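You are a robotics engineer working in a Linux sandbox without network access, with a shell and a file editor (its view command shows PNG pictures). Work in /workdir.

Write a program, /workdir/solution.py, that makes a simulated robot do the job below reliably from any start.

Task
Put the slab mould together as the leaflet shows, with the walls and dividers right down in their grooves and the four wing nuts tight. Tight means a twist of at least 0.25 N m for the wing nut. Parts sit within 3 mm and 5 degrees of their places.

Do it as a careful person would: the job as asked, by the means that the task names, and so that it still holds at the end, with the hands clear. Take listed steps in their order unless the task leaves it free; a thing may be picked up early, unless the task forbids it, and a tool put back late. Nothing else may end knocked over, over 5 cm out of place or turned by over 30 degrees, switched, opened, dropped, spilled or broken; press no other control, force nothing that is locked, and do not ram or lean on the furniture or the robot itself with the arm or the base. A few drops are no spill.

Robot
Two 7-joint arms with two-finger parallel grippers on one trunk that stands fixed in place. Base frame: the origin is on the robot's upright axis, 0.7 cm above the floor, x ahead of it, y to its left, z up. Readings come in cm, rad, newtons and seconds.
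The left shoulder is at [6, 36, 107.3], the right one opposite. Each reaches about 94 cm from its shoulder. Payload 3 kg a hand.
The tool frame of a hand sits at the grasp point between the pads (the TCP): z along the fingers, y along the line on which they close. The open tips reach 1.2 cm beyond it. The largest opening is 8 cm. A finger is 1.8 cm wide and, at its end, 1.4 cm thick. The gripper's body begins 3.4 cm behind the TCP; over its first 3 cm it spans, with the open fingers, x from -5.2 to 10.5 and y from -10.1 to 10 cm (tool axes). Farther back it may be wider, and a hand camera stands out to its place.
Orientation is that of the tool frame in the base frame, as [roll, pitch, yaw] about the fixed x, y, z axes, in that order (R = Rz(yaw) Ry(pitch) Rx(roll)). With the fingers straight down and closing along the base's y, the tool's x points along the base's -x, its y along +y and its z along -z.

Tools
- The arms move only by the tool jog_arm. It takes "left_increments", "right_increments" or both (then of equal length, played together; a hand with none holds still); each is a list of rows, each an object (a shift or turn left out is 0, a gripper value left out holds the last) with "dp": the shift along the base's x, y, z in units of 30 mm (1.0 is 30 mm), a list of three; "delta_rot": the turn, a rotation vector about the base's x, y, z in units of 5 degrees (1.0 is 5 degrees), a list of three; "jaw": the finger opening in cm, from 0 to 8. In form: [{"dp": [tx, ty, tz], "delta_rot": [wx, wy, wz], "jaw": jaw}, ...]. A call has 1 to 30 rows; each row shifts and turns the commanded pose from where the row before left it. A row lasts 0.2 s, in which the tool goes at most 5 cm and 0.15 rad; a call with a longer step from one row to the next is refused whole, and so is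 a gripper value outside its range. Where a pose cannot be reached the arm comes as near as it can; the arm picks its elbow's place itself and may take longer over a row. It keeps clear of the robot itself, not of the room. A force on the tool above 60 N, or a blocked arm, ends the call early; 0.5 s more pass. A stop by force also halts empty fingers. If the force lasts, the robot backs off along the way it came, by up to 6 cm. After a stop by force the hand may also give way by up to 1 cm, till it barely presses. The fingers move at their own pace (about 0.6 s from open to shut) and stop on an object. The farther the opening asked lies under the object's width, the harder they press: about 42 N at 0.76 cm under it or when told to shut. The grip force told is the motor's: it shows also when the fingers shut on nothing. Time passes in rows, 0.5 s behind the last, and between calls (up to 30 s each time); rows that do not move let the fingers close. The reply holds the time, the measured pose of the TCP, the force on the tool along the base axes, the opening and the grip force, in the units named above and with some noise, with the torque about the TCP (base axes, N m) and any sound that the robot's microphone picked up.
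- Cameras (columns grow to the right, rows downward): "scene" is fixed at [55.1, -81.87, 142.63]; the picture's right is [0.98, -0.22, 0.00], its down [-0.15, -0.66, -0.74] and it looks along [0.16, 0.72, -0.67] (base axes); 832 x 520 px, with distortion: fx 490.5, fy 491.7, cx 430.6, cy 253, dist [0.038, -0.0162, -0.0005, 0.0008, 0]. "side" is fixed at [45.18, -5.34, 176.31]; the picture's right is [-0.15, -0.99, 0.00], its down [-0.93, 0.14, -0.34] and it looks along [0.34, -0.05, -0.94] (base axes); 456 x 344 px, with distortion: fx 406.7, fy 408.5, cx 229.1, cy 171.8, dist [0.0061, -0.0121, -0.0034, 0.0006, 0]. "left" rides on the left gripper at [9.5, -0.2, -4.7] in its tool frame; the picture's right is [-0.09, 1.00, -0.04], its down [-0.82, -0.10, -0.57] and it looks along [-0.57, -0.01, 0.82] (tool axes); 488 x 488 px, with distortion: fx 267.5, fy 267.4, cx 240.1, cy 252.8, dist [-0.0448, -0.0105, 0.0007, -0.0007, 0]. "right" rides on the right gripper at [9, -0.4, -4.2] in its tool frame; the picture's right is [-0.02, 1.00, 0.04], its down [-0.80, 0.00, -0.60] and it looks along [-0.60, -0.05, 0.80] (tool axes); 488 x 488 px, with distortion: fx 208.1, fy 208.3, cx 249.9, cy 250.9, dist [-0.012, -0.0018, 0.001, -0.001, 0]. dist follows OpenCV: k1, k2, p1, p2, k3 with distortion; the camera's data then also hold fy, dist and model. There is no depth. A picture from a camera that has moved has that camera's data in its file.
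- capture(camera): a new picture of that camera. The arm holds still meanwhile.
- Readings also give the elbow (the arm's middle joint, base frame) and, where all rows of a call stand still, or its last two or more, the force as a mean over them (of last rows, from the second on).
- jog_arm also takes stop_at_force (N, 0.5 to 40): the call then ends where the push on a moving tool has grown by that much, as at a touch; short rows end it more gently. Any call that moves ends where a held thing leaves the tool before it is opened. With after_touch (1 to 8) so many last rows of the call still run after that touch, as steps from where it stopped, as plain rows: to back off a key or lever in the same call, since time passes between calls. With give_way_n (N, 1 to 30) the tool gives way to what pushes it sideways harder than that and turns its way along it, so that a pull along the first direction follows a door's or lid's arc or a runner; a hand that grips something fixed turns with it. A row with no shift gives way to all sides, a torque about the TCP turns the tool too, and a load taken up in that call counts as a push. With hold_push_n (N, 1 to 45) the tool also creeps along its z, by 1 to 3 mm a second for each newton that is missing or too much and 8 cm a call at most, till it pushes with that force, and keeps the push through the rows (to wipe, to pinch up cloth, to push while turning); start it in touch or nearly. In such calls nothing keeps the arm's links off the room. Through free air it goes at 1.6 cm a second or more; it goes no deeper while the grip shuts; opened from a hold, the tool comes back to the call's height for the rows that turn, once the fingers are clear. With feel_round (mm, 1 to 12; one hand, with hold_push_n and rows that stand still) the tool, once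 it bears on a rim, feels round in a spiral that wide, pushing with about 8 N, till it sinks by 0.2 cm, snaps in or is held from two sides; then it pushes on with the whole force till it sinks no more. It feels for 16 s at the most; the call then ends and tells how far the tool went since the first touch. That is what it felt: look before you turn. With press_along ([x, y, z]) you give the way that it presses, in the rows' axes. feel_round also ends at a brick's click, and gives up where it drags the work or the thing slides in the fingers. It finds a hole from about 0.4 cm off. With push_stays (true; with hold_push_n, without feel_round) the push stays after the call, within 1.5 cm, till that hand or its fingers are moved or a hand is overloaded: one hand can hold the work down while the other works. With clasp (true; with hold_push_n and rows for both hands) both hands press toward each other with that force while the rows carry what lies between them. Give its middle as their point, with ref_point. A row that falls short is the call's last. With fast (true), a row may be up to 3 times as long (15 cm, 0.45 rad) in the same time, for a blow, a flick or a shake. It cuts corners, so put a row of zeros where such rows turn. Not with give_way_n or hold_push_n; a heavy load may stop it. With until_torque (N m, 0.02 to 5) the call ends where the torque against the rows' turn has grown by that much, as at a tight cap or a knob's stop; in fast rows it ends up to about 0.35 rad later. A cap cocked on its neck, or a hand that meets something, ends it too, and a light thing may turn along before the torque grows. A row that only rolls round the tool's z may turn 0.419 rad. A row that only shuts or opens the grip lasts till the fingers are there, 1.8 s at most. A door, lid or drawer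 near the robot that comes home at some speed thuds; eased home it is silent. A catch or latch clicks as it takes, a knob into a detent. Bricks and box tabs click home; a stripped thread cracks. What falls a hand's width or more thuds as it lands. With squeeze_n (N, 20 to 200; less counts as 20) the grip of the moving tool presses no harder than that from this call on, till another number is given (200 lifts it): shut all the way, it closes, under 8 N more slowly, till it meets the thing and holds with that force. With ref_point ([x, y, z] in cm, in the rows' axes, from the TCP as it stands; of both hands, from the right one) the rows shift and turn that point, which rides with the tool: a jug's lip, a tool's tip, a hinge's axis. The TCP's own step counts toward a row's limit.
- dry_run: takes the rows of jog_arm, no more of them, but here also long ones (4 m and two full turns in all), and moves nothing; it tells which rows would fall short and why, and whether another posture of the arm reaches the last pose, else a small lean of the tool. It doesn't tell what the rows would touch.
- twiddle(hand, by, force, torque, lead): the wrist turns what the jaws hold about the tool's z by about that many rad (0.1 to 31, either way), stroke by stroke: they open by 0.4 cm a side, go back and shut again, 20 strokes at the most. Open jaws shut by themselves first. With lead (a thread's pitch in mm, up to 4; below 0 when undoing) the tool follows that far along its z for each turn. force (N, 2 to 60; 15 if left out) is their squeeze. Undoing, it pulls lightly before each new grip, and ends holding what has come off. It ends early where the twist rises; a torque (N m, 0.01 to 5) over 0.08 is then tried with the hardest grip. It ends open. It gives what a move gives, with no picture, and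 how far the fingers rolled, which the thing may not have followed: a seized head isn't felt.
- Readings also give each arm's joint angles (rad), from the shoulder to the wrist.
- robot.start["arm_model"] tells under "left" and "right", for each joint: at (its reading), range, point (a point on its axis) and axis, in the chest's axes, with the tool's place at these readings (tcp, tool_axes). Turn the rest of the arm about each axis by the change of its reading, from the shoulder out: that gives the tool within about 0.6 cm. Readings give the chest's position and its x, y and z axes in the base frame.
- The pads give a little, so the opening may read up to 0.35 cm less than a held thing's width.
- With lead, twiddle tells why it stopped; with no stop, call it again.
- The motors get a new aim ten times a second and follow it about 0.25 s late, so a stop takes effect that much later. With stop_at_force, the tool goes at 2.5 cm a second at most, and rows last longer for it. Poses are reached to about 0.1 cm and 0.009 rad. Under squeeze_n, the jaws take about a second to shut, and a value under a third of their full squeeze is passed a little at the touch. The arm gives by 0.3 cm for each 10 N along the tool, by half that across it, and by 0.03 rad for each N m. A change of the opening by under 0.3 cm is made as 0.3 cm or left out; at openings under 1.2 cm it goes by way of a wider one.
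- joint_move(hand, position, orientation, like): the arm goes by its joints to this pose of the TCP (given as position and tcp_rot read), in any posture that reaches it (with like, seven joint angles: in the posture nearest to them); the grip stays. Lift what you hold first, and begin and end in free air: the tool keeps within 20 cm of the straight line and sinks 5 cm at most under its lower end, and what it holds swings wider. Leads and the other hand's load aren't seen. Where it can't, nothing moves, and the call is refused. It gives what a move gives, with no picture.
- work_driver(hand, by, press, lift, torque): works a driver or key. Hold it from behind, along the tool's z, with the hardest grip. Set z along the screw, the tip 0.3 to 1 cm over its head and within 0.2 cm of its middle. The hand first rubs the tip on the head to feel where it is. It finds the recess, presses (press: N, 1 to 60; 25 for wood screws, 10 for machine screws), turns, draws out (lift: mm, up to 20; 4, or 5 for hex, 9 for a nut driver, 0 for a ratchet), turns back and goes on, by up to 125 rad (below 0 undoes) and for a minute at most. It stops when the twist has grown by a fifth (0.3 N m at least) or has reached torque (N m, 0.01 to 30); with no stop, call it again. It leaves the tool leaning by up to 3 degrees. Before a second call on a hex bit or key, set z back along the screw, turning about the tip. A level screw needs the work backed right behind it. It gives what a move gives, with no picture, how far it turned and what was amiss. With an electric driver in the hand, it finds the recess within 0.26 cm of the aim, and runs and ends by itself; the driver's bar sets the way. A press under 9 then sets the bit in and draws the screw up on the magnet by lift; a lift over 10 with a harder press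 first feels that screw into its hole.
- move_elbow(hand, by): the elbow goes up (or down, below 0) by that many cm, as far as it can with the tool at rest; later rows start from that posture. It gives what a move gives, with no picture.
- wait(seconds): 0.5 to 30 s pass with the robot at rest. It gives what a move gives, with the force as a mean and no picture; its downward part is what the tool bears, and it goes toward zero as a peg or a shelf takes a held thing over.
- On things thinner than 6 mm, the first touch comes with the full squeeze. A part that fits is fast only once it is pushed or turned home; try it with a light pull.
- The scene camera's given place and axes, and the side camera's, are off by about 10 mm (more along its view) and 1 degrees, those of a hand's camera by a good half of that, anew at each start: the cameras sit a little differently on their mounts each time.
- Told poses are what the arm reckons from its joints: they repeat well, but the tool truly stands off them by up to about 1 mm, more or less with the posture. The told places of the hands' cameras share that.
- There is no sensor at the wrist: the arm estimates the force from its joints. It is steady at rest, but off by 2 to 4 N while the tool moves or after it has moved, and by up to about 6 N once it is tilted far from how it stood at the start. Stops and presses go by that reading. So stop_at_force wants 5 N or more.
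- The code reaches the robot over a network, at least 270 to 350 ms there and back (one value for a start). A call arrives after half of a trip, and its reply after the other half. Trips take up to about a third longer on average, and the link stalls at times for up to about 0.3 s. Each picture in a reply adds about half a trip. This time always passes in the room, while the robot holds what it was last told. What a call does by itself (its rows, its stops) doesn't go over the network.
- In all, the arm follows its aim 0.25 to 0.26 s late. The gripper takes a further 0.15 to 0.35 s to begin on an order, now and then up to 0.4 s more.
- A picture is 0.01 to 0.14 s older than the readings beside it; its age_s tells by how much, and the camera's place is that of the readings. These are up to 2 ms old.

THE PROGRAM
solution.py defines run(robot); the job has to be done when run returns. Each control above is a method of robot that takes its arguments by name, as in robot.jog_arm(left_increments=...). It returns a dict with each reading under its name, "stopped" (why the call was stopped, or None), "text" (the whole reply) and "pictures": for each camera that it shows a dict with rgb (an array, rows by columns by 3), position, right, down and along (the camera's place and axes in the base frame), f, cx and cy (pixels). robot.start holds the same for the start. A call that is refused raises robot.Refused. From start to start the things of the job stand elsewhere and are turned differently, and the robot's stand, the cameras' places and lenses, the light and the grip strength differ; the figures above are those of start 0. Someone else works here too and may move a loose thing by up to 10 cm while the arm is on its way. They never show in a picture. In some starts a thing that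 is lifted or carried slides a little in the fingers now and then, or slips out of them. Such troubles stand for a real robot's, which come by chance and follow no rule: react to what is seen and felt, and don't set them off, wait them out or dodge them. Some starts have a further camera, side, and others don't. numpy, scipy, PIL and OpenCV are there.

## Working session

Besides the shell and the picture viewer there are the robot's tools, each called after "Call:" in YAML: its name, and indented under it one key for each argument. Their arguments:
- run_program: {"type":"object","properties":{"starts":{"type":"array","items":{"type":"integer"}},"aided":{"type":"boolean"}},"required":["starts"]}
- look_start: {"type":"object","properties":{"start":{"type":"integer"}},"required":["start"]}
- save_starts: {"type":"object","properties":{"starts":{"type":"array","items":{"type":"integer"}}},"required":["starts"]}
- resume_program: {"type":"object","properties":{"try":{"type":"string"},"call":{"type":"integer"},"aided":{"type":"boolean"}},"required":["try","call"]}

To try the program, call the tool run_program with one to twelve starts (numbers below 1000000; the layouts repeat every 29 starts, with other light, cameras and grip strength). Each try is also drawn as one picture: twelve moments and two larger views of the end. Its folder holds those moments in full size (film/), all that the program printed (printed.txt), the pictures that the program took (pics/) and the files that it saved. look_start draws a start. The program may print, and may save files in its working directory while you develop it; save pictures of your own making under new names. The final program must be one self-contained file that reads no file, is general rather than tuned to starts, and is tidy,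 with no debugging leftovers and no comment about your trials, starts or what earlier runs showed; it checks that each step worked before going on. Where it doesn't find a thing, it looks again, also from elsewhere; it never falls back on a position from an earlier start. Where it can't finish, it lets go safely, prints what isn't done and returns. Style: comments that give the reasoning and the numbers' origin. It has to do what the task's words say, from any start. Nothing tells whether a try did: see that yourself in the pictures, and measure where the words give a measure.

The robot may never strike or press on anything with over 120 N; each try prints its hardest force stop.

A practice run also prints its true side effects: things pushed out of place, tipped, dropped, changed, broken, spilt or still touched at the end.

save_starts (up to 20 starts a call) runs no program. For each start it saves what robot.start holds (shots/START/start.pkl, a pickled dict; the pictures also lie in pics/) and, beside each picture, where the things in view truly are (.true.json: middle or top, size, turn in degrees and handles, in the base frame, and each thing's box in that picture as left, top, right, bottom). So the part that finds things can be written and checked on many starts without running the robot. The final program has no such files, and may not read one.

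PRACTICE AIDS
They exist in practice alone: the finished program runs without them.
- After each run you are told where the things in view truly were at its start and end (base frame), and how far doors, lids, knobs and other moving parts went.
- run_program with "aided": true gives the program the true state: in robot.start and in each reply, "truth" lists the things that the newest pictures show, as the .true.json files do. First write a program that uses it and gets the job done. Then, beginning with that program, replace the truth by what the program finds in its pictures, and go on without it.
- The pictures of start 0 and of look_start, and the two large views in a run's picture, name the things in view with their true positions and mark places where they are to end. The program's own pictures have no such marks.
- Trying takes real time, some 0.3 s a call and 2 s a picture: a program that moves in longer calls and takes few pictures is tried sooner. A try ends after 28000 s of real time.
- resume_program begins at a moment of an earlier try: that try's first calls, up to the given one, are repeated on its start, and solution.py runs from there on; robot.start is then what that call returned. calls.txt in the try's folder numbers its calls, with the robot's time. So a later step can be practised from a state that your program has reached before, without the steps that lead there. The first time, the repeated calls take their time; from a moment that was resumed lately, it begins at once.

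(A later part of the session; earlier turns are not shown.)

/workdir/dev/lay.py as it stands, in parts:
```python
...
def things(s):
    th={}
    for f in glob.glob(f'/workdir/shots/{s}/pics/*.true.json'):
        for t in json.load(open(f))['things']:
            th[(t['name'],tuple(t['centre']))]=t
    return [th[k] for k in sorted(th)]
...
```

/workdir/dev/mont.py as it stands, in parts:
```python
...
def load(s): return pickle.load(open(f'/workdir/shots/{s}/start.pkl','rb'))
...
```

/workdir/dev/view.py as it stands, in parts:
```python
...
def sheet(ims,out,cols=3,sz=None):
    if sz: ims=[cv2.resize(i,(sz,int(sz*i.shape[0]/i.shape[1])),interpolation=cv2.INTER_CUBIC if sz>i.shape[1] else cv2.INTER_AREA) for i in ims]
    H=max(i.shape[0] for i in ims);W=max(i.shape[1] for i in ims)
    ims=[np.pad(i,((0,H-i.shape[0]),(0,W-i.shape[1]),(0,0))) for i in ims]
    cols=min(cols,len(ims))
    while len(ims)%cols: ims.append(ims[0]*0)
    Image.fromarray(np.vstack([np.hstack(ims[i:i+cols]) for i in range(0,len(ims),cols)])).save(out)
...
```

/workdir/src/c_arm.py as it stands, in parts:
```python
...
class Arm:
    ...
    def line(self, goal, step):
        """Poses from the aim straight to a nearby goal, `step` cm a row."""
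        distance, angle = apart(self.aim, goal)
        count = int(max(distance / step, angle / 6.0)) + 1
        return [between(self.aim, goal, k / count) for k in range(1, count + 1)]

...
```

```bash
cd /workdir && for s in 0 16; do echo == $s; grep -v '^$' runs/010_start$s/printed.txt | cut -c1-300; ls runs/010_start$s; done
```

```text
== 0
left [ 52.  42. 101.] err [0.09 0.23] model [31.7 62.5 -7.4] q4,q6,q7 [140.  50.  -6.] None
right [ 52. -42. 101.] err [0.02 0.17] model [31.7 62.5  7.4] q4,q6,q7 [139.  50.  -6.] None
left [67. 46. 99.] err [6.03 8.04] model [ 9.8 95.6 -8.1] q4,q6,q7 [110.  69.  -6.] stopped in row 4 (left hand): the force on the tool passed its limit at 85 N (the readings are from after the stop); the commanded pose is now the measured one
left [67. 28. 99.] err [0.2  0.34] model [10.  95.4  6.5] q4,q6,q7 [88. 84.  4.] None
left [67. 10. 99.] err [0.16 0.58] model [ 5.9 99.7 20.8] q4,q6,q7 [74. 88. 19.] None
left [ 74. -12.  88.] err [0.21 0.78] model [ 1.7 65.5 39.9] q4,q6,q7 [53. 53. 39.] None
left [70. -5. 92.] err [0.22 0.59] model [ 0.9 96.4 -7.2] q4,q6,q7 [46. 84. -6.] None
left [76. -3. 88.] err [0.25 0.5 ] model [  1.1  82.6 -60.9] q4,q6,q7 [ 47.  71. -58.] None
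left [75. -4. 92.] err [0.19 0.79] model [   1.    86.1 -100.1] q4,q6,q7 [ 45.  76. -96.] None
left [ 68. -15.  90.] err [0.29 0.4 ] model [ 1.1 82.4 81.4] q4,q6,q7 [49. 69. 80.] None
left [79.  4. 97.] err [0.18 0.8 ] model [   6.7   55.4 -150.3] q4,q6,q7 [  76.   47. -138.] None
left [79. 21. 97.] err [0.18 0.72] model [  12.3   46.  -164.4] q4,q6,q7 [  94.   36. -151.] None
left [79. 38. 97.] err [0.22 0.69] model [  13.9   43.5 -182.2] q4,q6,q7 [  99.   33. -168.] None
left [ 52.  42. 101.] err [0.23 0.68] model [ 31.7  62.5 -97.4] q4,q6,q7 [ 139.   51. -101.] None
right [ 67. -46.  99.] err [0.15 0.28] model [ 9.8 95.6  8.1] q4,q6,q7 [88. 84. -9.] None
right [ 67. -28.  99.] err [0.07 0.48] model [10.  95.4 -6.5] q4,q6,q7 [88. 83.  6.] None
right [ 67. -10.  99.] err [0.1  0.48] model [  5.9  99.7 -20.8] q4,q6,q7 [74. 87. 21.] None
right [ 74. -12.  88.] err [0.09 0.33] model [ 13.1  42.7 -25.5] q4,q6,q7 [98. 30. 27.] None
right [ 73. -17.  92.] err [0.08 0.21] model [ 7.4 80.8 22. ] q4,q6,q7 [ 80.  69. -19.] None
right [ 79. -19.  88.] err [0.04 0.13] model [ 5.6 71.  76.7] q4,q6,q7 [ 72.  60. -70.] None
right [ 82. -16.  92.] err [0.04 0.24] model [  1.5  84.2 115. ] q4,q6,q7 [  49.   74. -109.] None
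right [71. -5. 90.] err [0.21 0.43] model [  9.1  64.  -68.4] q4,q6,q7 [85. 52. 67.] None
right [79. -4. 97.] err [0.12 0.11] model [  6.7  55.4 150.3] q4,q6,q7 [  75.   49. -136.] None
right [ 79. -21.  97.] err [0.16 0.27] model [ 12.3  46.  164.4] q4,q6,q7 [  93.   38. -148.] None
right [ 79. -38.  97.] err [0.13 0.27] model [ 13.9  43.5 182.1] q4,q6,q7 [  98.   34. -166.] None
right [ 52. -42. 101.] err [0.1  0.39] model [31.7 62.5 97.4] q4,q6,q7 [ 139.   50. -103.] None
calls.txt
film
film.png
pics
printed.txt
shots.pkl
solution.py
== 16
left [ 52.  42. 101.] err [0.11 0.15] model [31.7 62.5 -7.4] q4,q6,q7 [140.  50.  -6.] None
right [ 52. -42. 101.] err [0.06 0.09] model [31.7 62.5  7.4] q4,q6,q7 [139.  50.  -7.] None
left [67. 46. 99.] err [7.37 9.29] model [ 9.8 95.7 -8.1] q4,q6,q7 [116.  65.  -8.] stopped in row 4 (left hand): the force on the tool passed its limit at 131 N (the readings are from after the stop); the commanded pose is now the measured one
left [67. 28. 99.] err [0.28 0.19] model [10.  95.5  6.5] q4,q6,q7 [89. 83.  5.] None
left [67. 10. 99.] err [0.26 0.32] model [ 5.9 99.7 20.8] q4,q6,q7 [74. 88. 21.] None
left [68. -9. 87.] err [0.26 0.16] model [ 8.1 52.3 43.8] q4,q6,q7 [83. 40. 45.] None
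left [67. -4. 91.] err [0.18 0.22] model [ 4.  87.6 -6.3] q4,q6,q7 [66. 76. -3.] None
left [73. -2. 88.] err [0.14 0.33] model [  3.6  74.8 -60.4] q4,q6,q7 [ 64.  63. -54.] None
left [74. -4. 92.] err [0.13 0.33] model [  1.1  85.7 -99.6] q4,q6,q7 [ 47.  74. -94.] None
left [ 65. -16.  89.] err [0.26 0.44] model [ 2.4 78.1 83.2] q4,q6,q7 [57. 66. 83.] None
left [79.  4. 97.] err [0.12 0.18] model [   6.7   55.4 -150.3] q4,q6,q7 [  75.   48. -137.] None
left [79. 21. 97.] err [0.21 0.2 ] model [  12.3   46.  -164.4] q4,q6,q7 [  94.   38. -149.] None
left [79. 38. 97.] err [0.16 0.21] model [  13.9   43.5 -182.2] q4,q6,q7 [  98.   34. -166.] None
left [ 52.  42. 101.] err [0.24 0.46] model [ 31.7  62.5 -97.4] q4,q6,q7 [ 139.   51. -102.] None
right [ 67. -46.  99.] err [0.1  0.16] model [ 9.8 95.7  8.1] q4,q6,q7 [88. 83. -9.] None
right [ 67. -28.  99.] err [0.15 0.3 ] model [10.  95.5 -6.5] q4,q6,q7 [89. 83.  6.] None
right [ 67. -10.  99.] err [0.08 0.31] model [  5.9  99.7 -20.8] q4,q6,q7 [74. 87. 21.] None
right [68. -9. 87.] err [0.08 0.13] model [ 17.7  38.  -31.5] q4,q6,q7 [109.  26.  33.] None
right [ 67. -14.  91.] err [0.13 0.13] model [12.3 74.5 18.2] q4,q6,q7 [ 95.  63. -15.] None
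right [ 73. -16.  88.] err [0.16 0.23] model [10.8 62.9 73.5] q4,q6,q7 [ 90.  52. -66.] None
right [ 76. -13.  92.] err [0.19 0.36] model [  6.6  72.6 111.8] q4,q6,q7 [  75.   63. -103.] None
right [65. -3. 89.] err [0.28 0.44] model [ 13.2  59.  -73.2] q4,q6,q7 [97. 47. 72.] None
right [79. -4. 97.] err [0.44 0.17] model [  6.7  55.4 150.3] q4,q6,q7 [  74.   49. -137.] None
right [ 79. -21.  97.] err [0.45 0.32] model [ 12.3  46.  164.4] q4,q6,q7 [  93.   39. -148.] None
right [ 79. -38.  97.] err [0.48 0.3 ] model [ 13.9  43.5 182.2] q4,q6,q7 [  98.   35. -165.] None
right [ 52. -42. 101.] err [0.4  0.35] model [31.7 62.5 97.4] q4,q6,q7 [ 139.   51. -102.] None
calls.txt
film
film.png
pics
printed.txt
shots.pkl
solution.py
```

View /workdir/runs/010_start16/film.png

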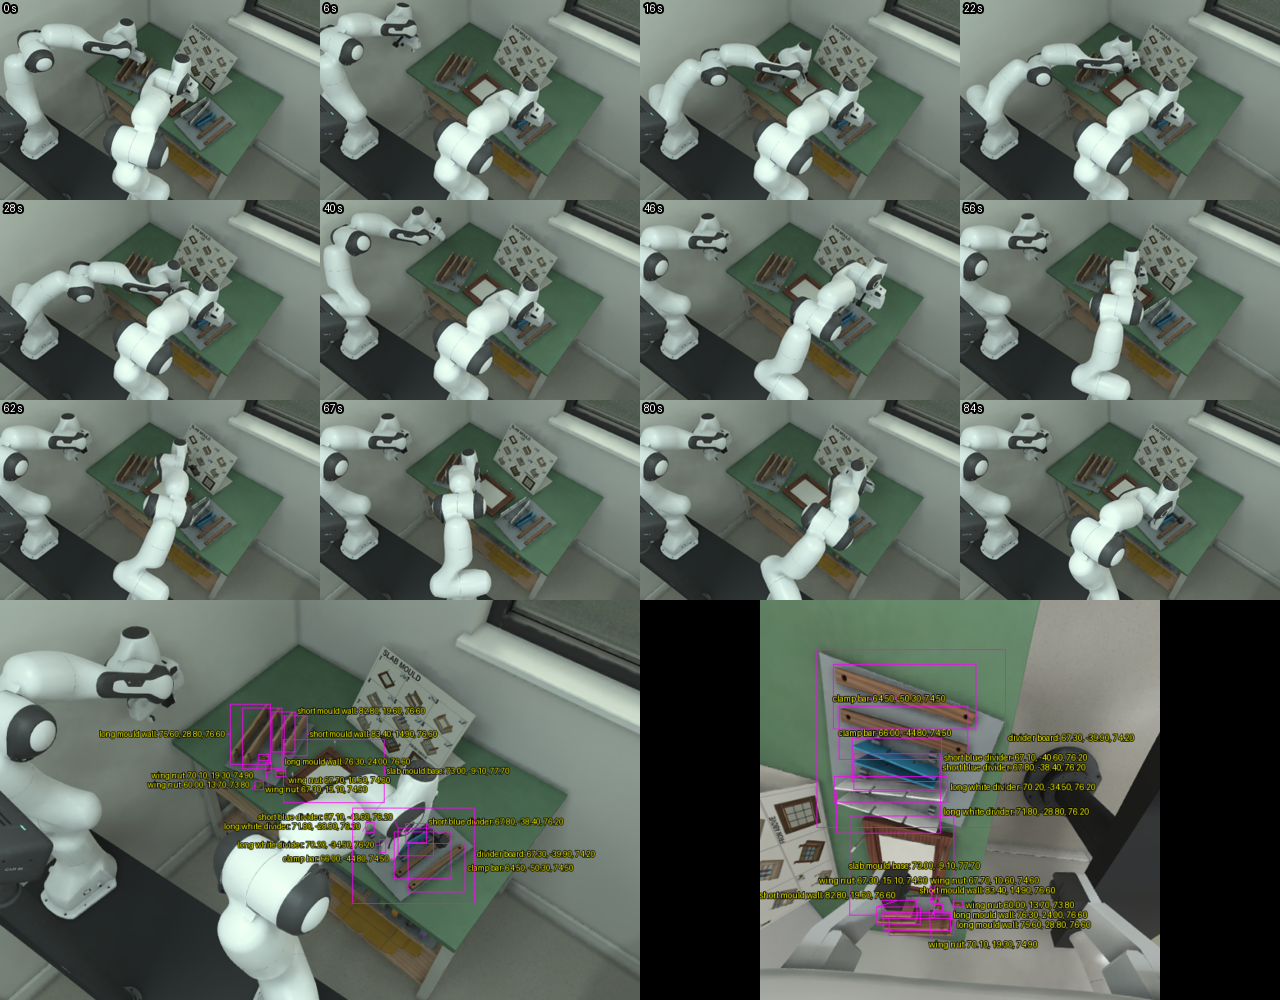

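```bash
cd /workdir && cat dev/view.py dev/lay.py dev/mont.py; head -12 runs/010_start16/calls.txt | cut -c1-400; ls runs/010_start16/film runs/010_start16/pics shots/16/pics
```

```text
import sys,pickle,numpy as np,cv2
from PIL import Image
def sheet(ims,out,cols=3,sz=None):
    if sz: ims=[cv2.resize(i,(sz,int(sz*i.shape[0]/i.shape[1])),interpolation=cv2.INTER_CUBIC if sz>i.shape[1] else cv2.INTER_AREA) for i in ims]
    H=max(i.shape[0] for i in ims);W=max(i.shape[1] for i in ims)
    ims=[np.pad(i,((0,H-i.shape[0]),(0,W-i.shape[1]),(0,0))) for i in ims]
    cols=min(cols,len(ims))
    while len(ims)%cols: ims.append(ims[0]*0)
    Image.fromarray(np.vstack([np.hstack(ims[i:i+cols]) for i in range(0,len(ims),cols)])).save(out)
if __name__=='__main__':
    S=pickle.load(open(sys.argv[1]+'/shots.pkl','rb'))
    idx=eval(sys.argv[2]); sz=int(sys.argv[3]) if len(sys.argv)>3 else None; cols=int(sys.argv[4]) if len(sys.argv)>4 else 3
    ims=[]
    for i in idx:
        im=S[i]['rgb']
        im=np.ascontiguousarray(im[::-1,::-1] if S[i]['cam'] in('left','right') else im).copy()
        cv2.putText(im,f"{i} {S[i].get('tag','')}",(5,im.shape[0]-8),0,.5,(255,0,0),1); ims.append(im)
    sheet(ims,'/workdir/dev/v.png',cols,sz)
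import json,glob,numpy as np,cv2,pickle
from PIL import Image
def things(s):
    th={}
    for f in glob.glob(f'/workdir/shots/{s}/pics/*.true.json'):
        for t in json.load(open(f))['things']:
            th[(t['name'],tuple(t['centre']))]=t
    return [th[k] for k in sorted(th)]
if __name__=='__main__':
    col={'slab':(120,60,20),'long m':(220,160,60),'short m':(220,160,60),'long w':(0,0,0),'short b':(0,100,255),'clamp':(160,80,40),'wing':(255,0,0),'div':(180,180,180),'wall':(180,180,180)}
    S=sorted(int(x.split('/')[-1]) for x in glob.glob('/workdir/shots/*'))
    ims=[]
    k=3.2
    for s in S:
        im=np.full((190,380,3),255,np.uint8)
        T=things(s)
        for t in T:
            c=[v for n,v in col.items() if t['name'].startswith(n)]
            c=c[0] if c else (0,200,0)
            if t['name']=='wing nut' and t['tilt']==0: c=(0,160,0)
            a=np.radians(t['yaw']);u=np.array([np.cos(a),np.sin(a)]);v=np.array([-u[1],u[0]])
            P=np.array([np.array(t['centre'][:2])+i*u*t['size'][0]/2+j*v*t['size'][1]/2 for i,j in((1,1),(1,-1),(-1,-1),(-1,1))])
            q=np.c_[(55-P[:,1])*k,(104-P[:,0])*k]
            cv2.polylines(im,[np.int32(q*16)],True,c,1,cv2.LINE_AA,4)
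        cv2.putText(im,str(s),(5,20),0,.6,(255,0,0),1)
        ims.append(im)
        b=[t for t in T if t['name'].startswith('slab')][0]
        d=pickle.load(open(f'/workdir/shots/{s}/start.pkl','rb'))
        print(s,len(T),b['centre'],b['size'],b['yaw'],b['foot_top_z'],[t['tilt'] for t in T if t['name']=='wing nut'],[(t['name'],t['tilt']) for t in T if t['tilt'] and t['name']!='wing nut'],d['left_position'],d['right_position'])
    while len(ims)%4: ims.append(ims[0]*0)
    Image.fromarray(np.vstack([np.hstack(ims[i:i+4]) for i in range(0,len(ims),4)])).save('/workdir/dev/lay.png')
    print(set(t['name'] for s in S for t in things(s)))
import pickle,numpy as np,cv2,sys
from PIL import Image
def load(s): return pickle.load(open(f'/workdir/shots/{s}/start.pkl','rb'))
if __name__=='__main__':
    for k,rng in enumerate([range(0,6),range(6,12),range(12,18)]):
        ims=[]
        for s in rng:
            im=load(s)['pictures']['scene']['rgb'].copy()
            print(s,im.shape,{c:(p['rgb'].shape,p['f']) for c,p in load(s)['pictures'].items()})
            im=cv2.resize(im,(832,520))
            cv2.putText(im,str(s),(10,30),0,1,(255,0,0),2)
            ims.append(im)
        Image.fromarray(np.vstack([np.hstack(ims[i:i+2]) for i in (0,2,4)])).save(f'dev/m{k}.png')
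1 2.3 s jog_arm
2 4.2 s jog_arm
3 5.7 s jog_arm
4 6.1 s capture
5 8.2 s jog_arm
6 8.6 s capture
7 10.6 s jog_arm
8 10.9 s capture
9 13.3 s jog_arm
10 13.6 s capture
11 16.2 s jog_arm
12 16.6 s capture
runs/010_start16/film:
00_0s.png
01_6s.png
02_16s.png
03_22s.png
04_28s.png
05_40s.png
06_46s.png
07_56s.png
08_62s.png
09_67s.png
10_80s.png
11_84s.png

runs/010_start16/pics:
000_left.json
000_left.png
000_right.json
000_right.png
000_scene.json
000_scene.png
000_side.json
000_side.png
005_left.json
005_left.png
007_left.json
007_left.png
009_left.json
009_left.png
012_left.json
012_left.png
015_left.json
015_left.png
017_left.json
017_left.png
020_left.json
020_left.png
023_left.json
023_left.png
026_left.json
026_left.png
028_left.json
028_left.png
030_left.json
030_left.png
035_right.json
035_right.png
037_right.json
037_right.png
039_right.json
039_right.png
042_right.json
042_right.png
045_right.json
045_right.png
047_right.json
047_right.png
050_right.json
050_right.png
053_right.json
053_right.png
056_right.json
056_right.png
058_right.json
058_right.png
060_right.json
060_right.png

shots/16/pics:
000_left.json
000_left.png
000_left.true.json
000_right.json
000_right.png
000_right.true.json
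000_scene.json
000_scene.png
000_scene.true.json
000_side.json
000_side.png
000_side.true.json
```

```bash
cd /workdir && cat > /tmp/m.py <<'E'
import sys; sys.path.insert(0,'dev')
from mont import load
from view import sheet
from lay import things
import cv2
ims=[]
for s in range(29):
    im=cv2.resize(load(s)['pictures']['scene']['rgb'].copy(),(832,520))
    b=[t for t in things(s) if t['name'].startswith('slab')][0]
    cv2.putText(im,f"{s} {b['centre'][:2]}",(10,50),0,1.5,(255,0,0),3); ims.append(im)
sheet(ims,'dev/v.png',5,400)
E
python3 /tmp/m.py
```

```text
(no output)
```

View /workdir/dev/v.png

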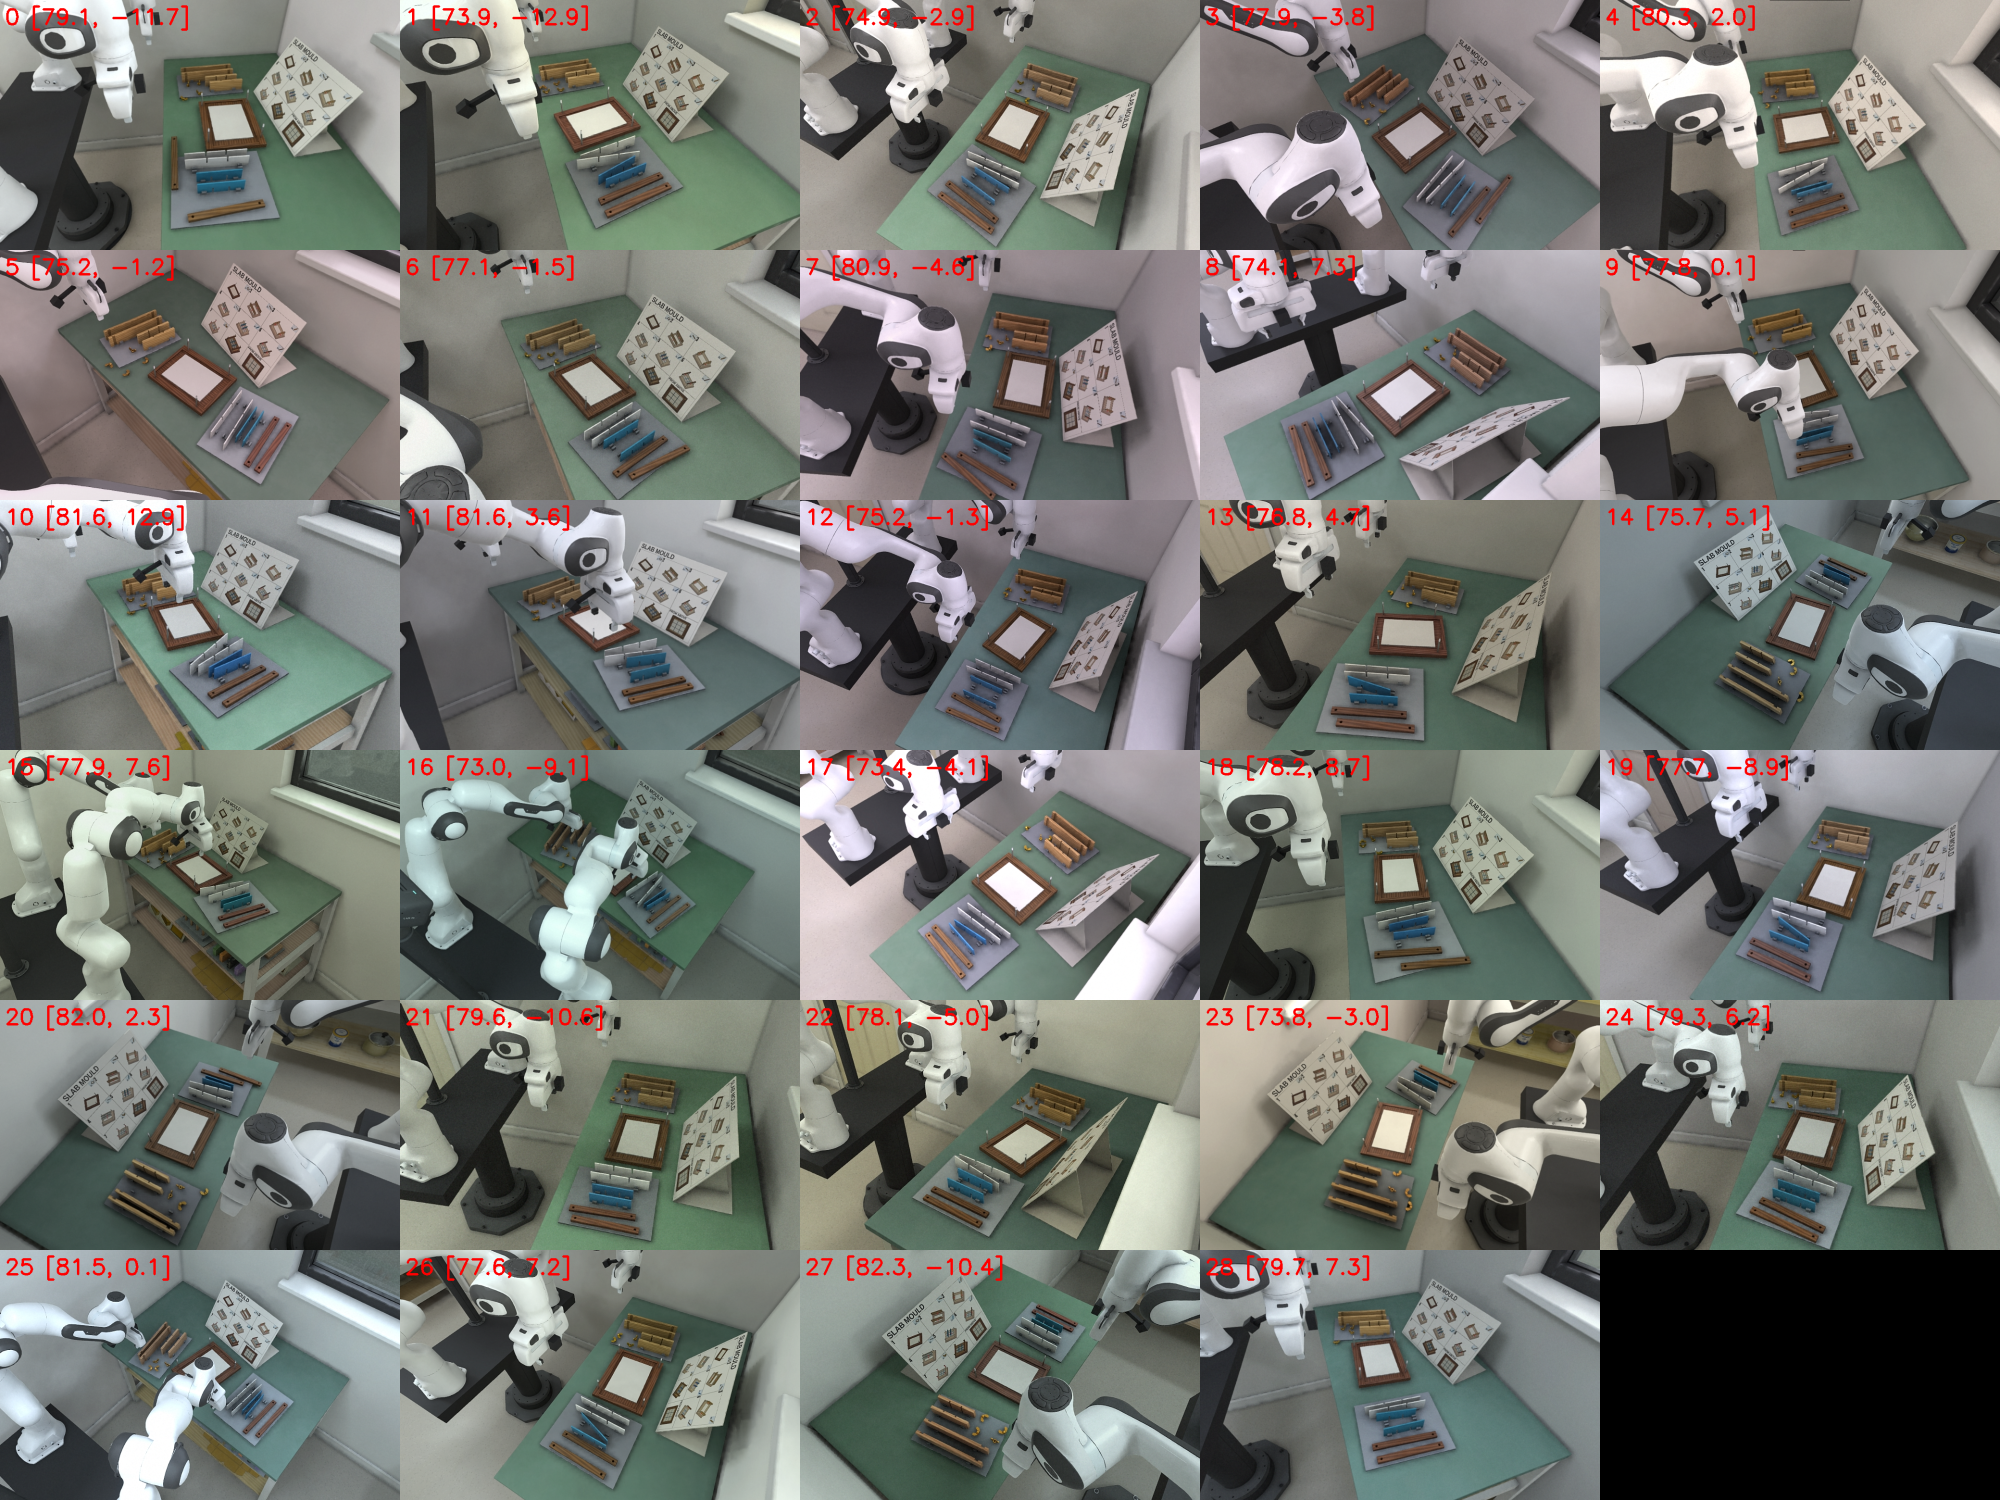

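```bash
cd /workdir && cat dev/vis0.py dev/cal0.py; cat > /tmp/m.py <<'E'
import sys; sys.path.insert(0,'dev')
from mont import load
from view import sheet
from lay import things
import cv2,pickle,numpy as np
def proj(p,P):
    R=np.array([p['right'],p['down'],p['along']]); Q=(P-np.array(p['position']))@R.T
    z=np.maximum(Q[...,2],1e-3); x=Q[...,0]/z;y=Q[...,1]/z; r2=np.minimum(x*x+y*y,3); k=p['dist']; g=1+k[0]*r2+k[1]*r2*r2
    return (p['f']*x*g+p['cx']).astype('f'),(p['fy']*y*g+p['cy']).astype('f')
ims=[]
for s in (0,16,1,10):
    S,T=pickle.load(open(f'runs/010_start{s}/shots.pkl','rb'))
    b=[t for t in T if t['name'].startswith('slab')][0]; z=b['foot_top_z'][0]
    xs=np.arange(130,30,-.25); ys=np.arange(90,-90,-.25)
    P=np.stack(np.broadcast_arrays(xs[:,None],ys[None],z),-1)
    L=[]
    for p in S:
        if p['tag']!='survey': continue
        u,v=proj(p,P); im=cv2.imdecode(p['png'],1).astype('f'); im[400:]=np.nan
        L.append(cv2.remap(im,u,v,cv2.INTER_LINEAR,borderValue=(np.nan,)*3))
    o=np.nan_to_num(np.nanmedian(L,0)).astype('uint8')
    for y in range(-80,90,10): cv2.line(o,(int((90-y)*4),0),(int((90-y)*4),10),(255,0,0)); cv2.putText(o,str(y),(int((90-y)*4)-8,22),0,.35,(255,0,0))
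    for x in range(40,130,10): cv2.putText(o,str(x),(0,(130-x)*4+4),0,.35,(255,0,0))
    ims.append(o)
sheet(ims,'dev/v.png',2)
E
python3 /tmp/m.py 2>/dev/null
```

```text
import pickle,sys,numpy as np,cv2
from scipy.spatial.transform import Rotation as Rot
from scipy.optimize import least_squares
from scipy import ndimage
sys.path.insert(0,'/workdir/dev')
from view import sheet
from lib0 import Rz,Ry,Rx
def expm(w): return cv2.Rodrigues(np.asarray(w,float))[0]
class V:
    def __init__(s,pic,mount):
        s.pic=pic; s.rgb=pic['rgb']; s.mount=mount
        U,_,Vt=np.linalg.svd(np.column_stack([pic['right'],pic['down'],pic['along']])); s.R0=U@Vt
        s.p0=np.array(pic['position'],float); s.f=np.array([pic['f'],pic.get('fy',pic['f'])]); s.c=np.array([pic['cx'],pic['cy']]); s.d=np.array(pic['dist'],float)
        s.own=np.zeros(6)
    def pose(s):
        m=s.mount[:6]+s.own
        return s.R0@expm(m[:3]), s.p0+s.R0@m[3:6]
    def proj(s,P):
        R,p=s.pose(); Q=(P-p)@R; z=np.maximum(Q[...,2],.1); x=np.clip(Q[...,0]/z,-1.6,1.6);y=np.clip(Q[...,1]/z,-1.6,1.6)
        k1,k2,p1,p2,k3=s.d; f=s.f; c=s.c
        if len(s.mount)>6: f=f*(1+s.mount[6]); c=c+s.mount[7:9]; k1=k1+s.mount[9]
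        r=x*x+y*y; g=1+r*(k1+r*(k2+r*k3))
        return np.stack([x*g+2*p1*x*y+p2*(r+2*x*x),y*g+p1*(r+2*y*y)+2*p2*x*y],-1)*f+c
    def ortho(s,o,u,v,ru,rv,res):
        a=np.arange(ru[0],ru[1],res);b=np.arange(rv[1],rv[0],-res)
        P=o+a[None,:,None]*u+b[:,None,None]*v
        q=s.proj(P).astype(np.float32)
        return cv2.remap(s.rgb,q[...,0],q[...,1],cv2.INTER_CUBIC)
def ticks(im,ru,rv,res,step=.5):
    im=im.copy()
    for a in np.arange(np.ceil(ru[0]/step)*step,ru[1],step):
        x=int(round((a-ru[0])/res)); cv2.line(im,(x,0),(x,8),(255,0,0))
        if abs(a/step/2-round(a/step/2))<.01: cv2.putText(im,'%g'%round(a,2),(x-8,20),0,.4,(255,0,0))
        for b in np.arange(np.ceil(rv[0]/step)*step,rv[1],step):
            y=int(round((rv[1]-b)/res)); cv2.circle(im,(x,y),1,(255,0,255),-1)
    for b in np.arange(np.ceil(rv[0]/step)*step,rv[1],step):
        y=int(round((rv[1]-b)/res)); cv2.line(im,(0,y),(8,y),(255,0,0))
        if abs(b/step/2-round(b/step/2))<.01: cv2.putText(im,'%g'%round(b,2),(10,y+4),0,.4,(255,0,0))
    return im
def find(v,img,P,T,Out,rng):
    u=v.proj(P); t=v.proj(P+.01*T)-u; n=np.c_[-t[:,1],t[:,0]]; n/=np.linalg.norm(n,axis=1)[:,None]+1e-12
    n*=np.sign(((v.proj(P+.01*Out)-u)*n).sum(1))[:,None]
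    k=np.arange(-rng,rng+.01,.25)
    q=(u[:,None]+k[None,:,None]*n[:,None])
    pr=ndimage.map_coordinates(img,[q[...,1],q[...,0]],order=1,mode='nearest')
    g=-ndimage.gaussian_filter1d(pr,3,axis=1,order=1,mode='nearest')*4
    i=np.clip(g.argmax(1),1,len(k)-2); a=np.arange(len(P))
    d=k[i]+.25*.5*(g[a,i-1]-g[a,i+1])/(g[a,i-1]-2*g[a,i]+g[a,i+1]-1e-9)
    ok=(g[a,i]>12)&(abs(d)<rng-1)&(u>rng).all(1)&(u<487-rng).all(1)
    return u+d[:,None]*n,n,ok
def finger_free(v,P,jaw=8):
    R,p=v.pose(); Rt=v.pic['R']; t=v.pic['tcp']
    o=(p-t)@Rt; D=(P-t)@Rt-o
    ok=np.ones(len(P),bool)
    for lo,hi in (([-1.6,jaw/2-.7,-5],[1.6,jaw/2+3,1.9]),([-1.6,-jaw/2-3,-5],[1.6,-jaw/2+.7,1.9]),([-4,-11,-12],[4,11,-3])):
        a=(np.array(lo)-o)/D;b=(np.array(hi)-o)/D
        t0=np.minimum(a,b).max(1);t1=np.maximum(a,b).min(1)
        ok&=~((t0<t1)&(t1>0)&(t0<1))
    return ok
from vis0 import *
S=pickle.load(open('/workdir/runs/004_start0/shots.pkl','rb'))
intr=int(sys.argv[1]);GAM=float(sys.argv[2])
M={}
for h,idx in(('left',range(0,14)),('right',range(17,31))):
    m=np.zeros(10); vs=[V(S[i],m) for i in idx]
    b=np.array([79.1,-11.7,75,-95,10.5,7.5,0])
    s=np.linspace(-.92,.92,30); o=np.ones(30)
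    L=np.r_[np.c_[o,s],np.c_[-o,s],np.c_[s,o],np.c_[s,-o]]
    O=np.repeat([[1,0,0],[-1,0,0],[0,1,0],[0,-1,0]],30,0); T=O[:,[1,0,2]]
    def pts(b): return np.c_[L*b[4:6],np.zeros(120)]@Rz(b[3]).T+b[:3]
    for rng in (20,10,4,3,3):
        ob=[]
        for v in vs:
            P=pts(b);R=Rz(b[3])
            u,n,ok=find(v,((v.rgb/255.)**GAM).mean(2)*255,P,T@R.T,O@R.T,rng)
            ok&=finger_free(v,P)
            if rng<5: ok&=(((v.pose()[1]-P)*(O@R.T)).sum(1)<0)
            ob.append((u[ok],n[ok],ok))
        def res(x,split=False):
            m[:6]=x[:6]
            if intr: m[6:]=x[13:]
            P=pts(x[6:])
            r=[((v.proj(P[ok])-u)*n).sum(1)+x[12] for v,(u,n,ok) in zip(vs,ob)]
            return r if split else np.concatenate(r)
        x=np.r_[m[:6],b,m[6:] if intr else []]
        sol=least_squares(res,x,loss='cauchy',f_scale=rng/8,x_scale='jac'); x=sol.x; b=x[6:13]; r=res(x,True)
    print(h,'rot deg',np.degrees(m[:3]).round(3),'t',m[3:6].round(3),'intr',m[6:].round(4),'base',b.round(3))
    print([ (len(a),round(float(np.median(abs(a)))*1.48,2)) for a in r])
    M[h]=(m.copy(),b.copy())
pickle.dump(M,open('/workdir/dev/mount0.pkl','wb'))
```

View /workdir/dev/v.png

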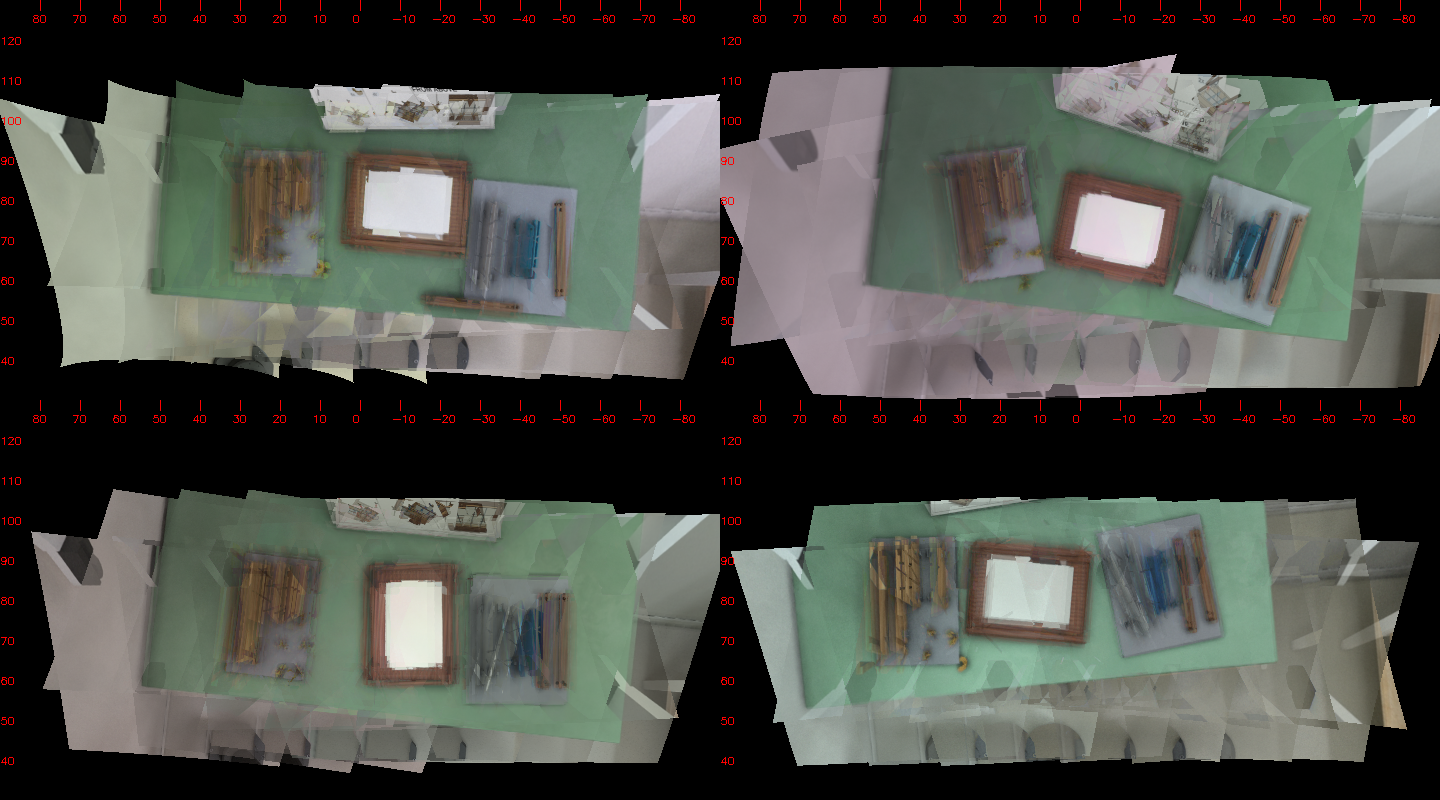

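```bash
cd /workdir && cat > /tmp/m.py <<'E'
import sys; sys.path.insert(0,'dev')
from view import sheet
import cv2,pickle,numpy as np
ims=[]
for s,idx in ((1,(1,9,11,21)),(3,(1,9,11,21)),(14,(0,10,12,20))):
    S,T=pickle.load(open(f'runs/010_start{s}/shots.pkl','rb'))
    for i in idx: ims.append(cv2.imdecode(S[i]['png'],1))
sheet(ims,'dev/v.png',4)
E
python3 /tmp/m.py 2>/dev/null
```

```text
(no output)
```

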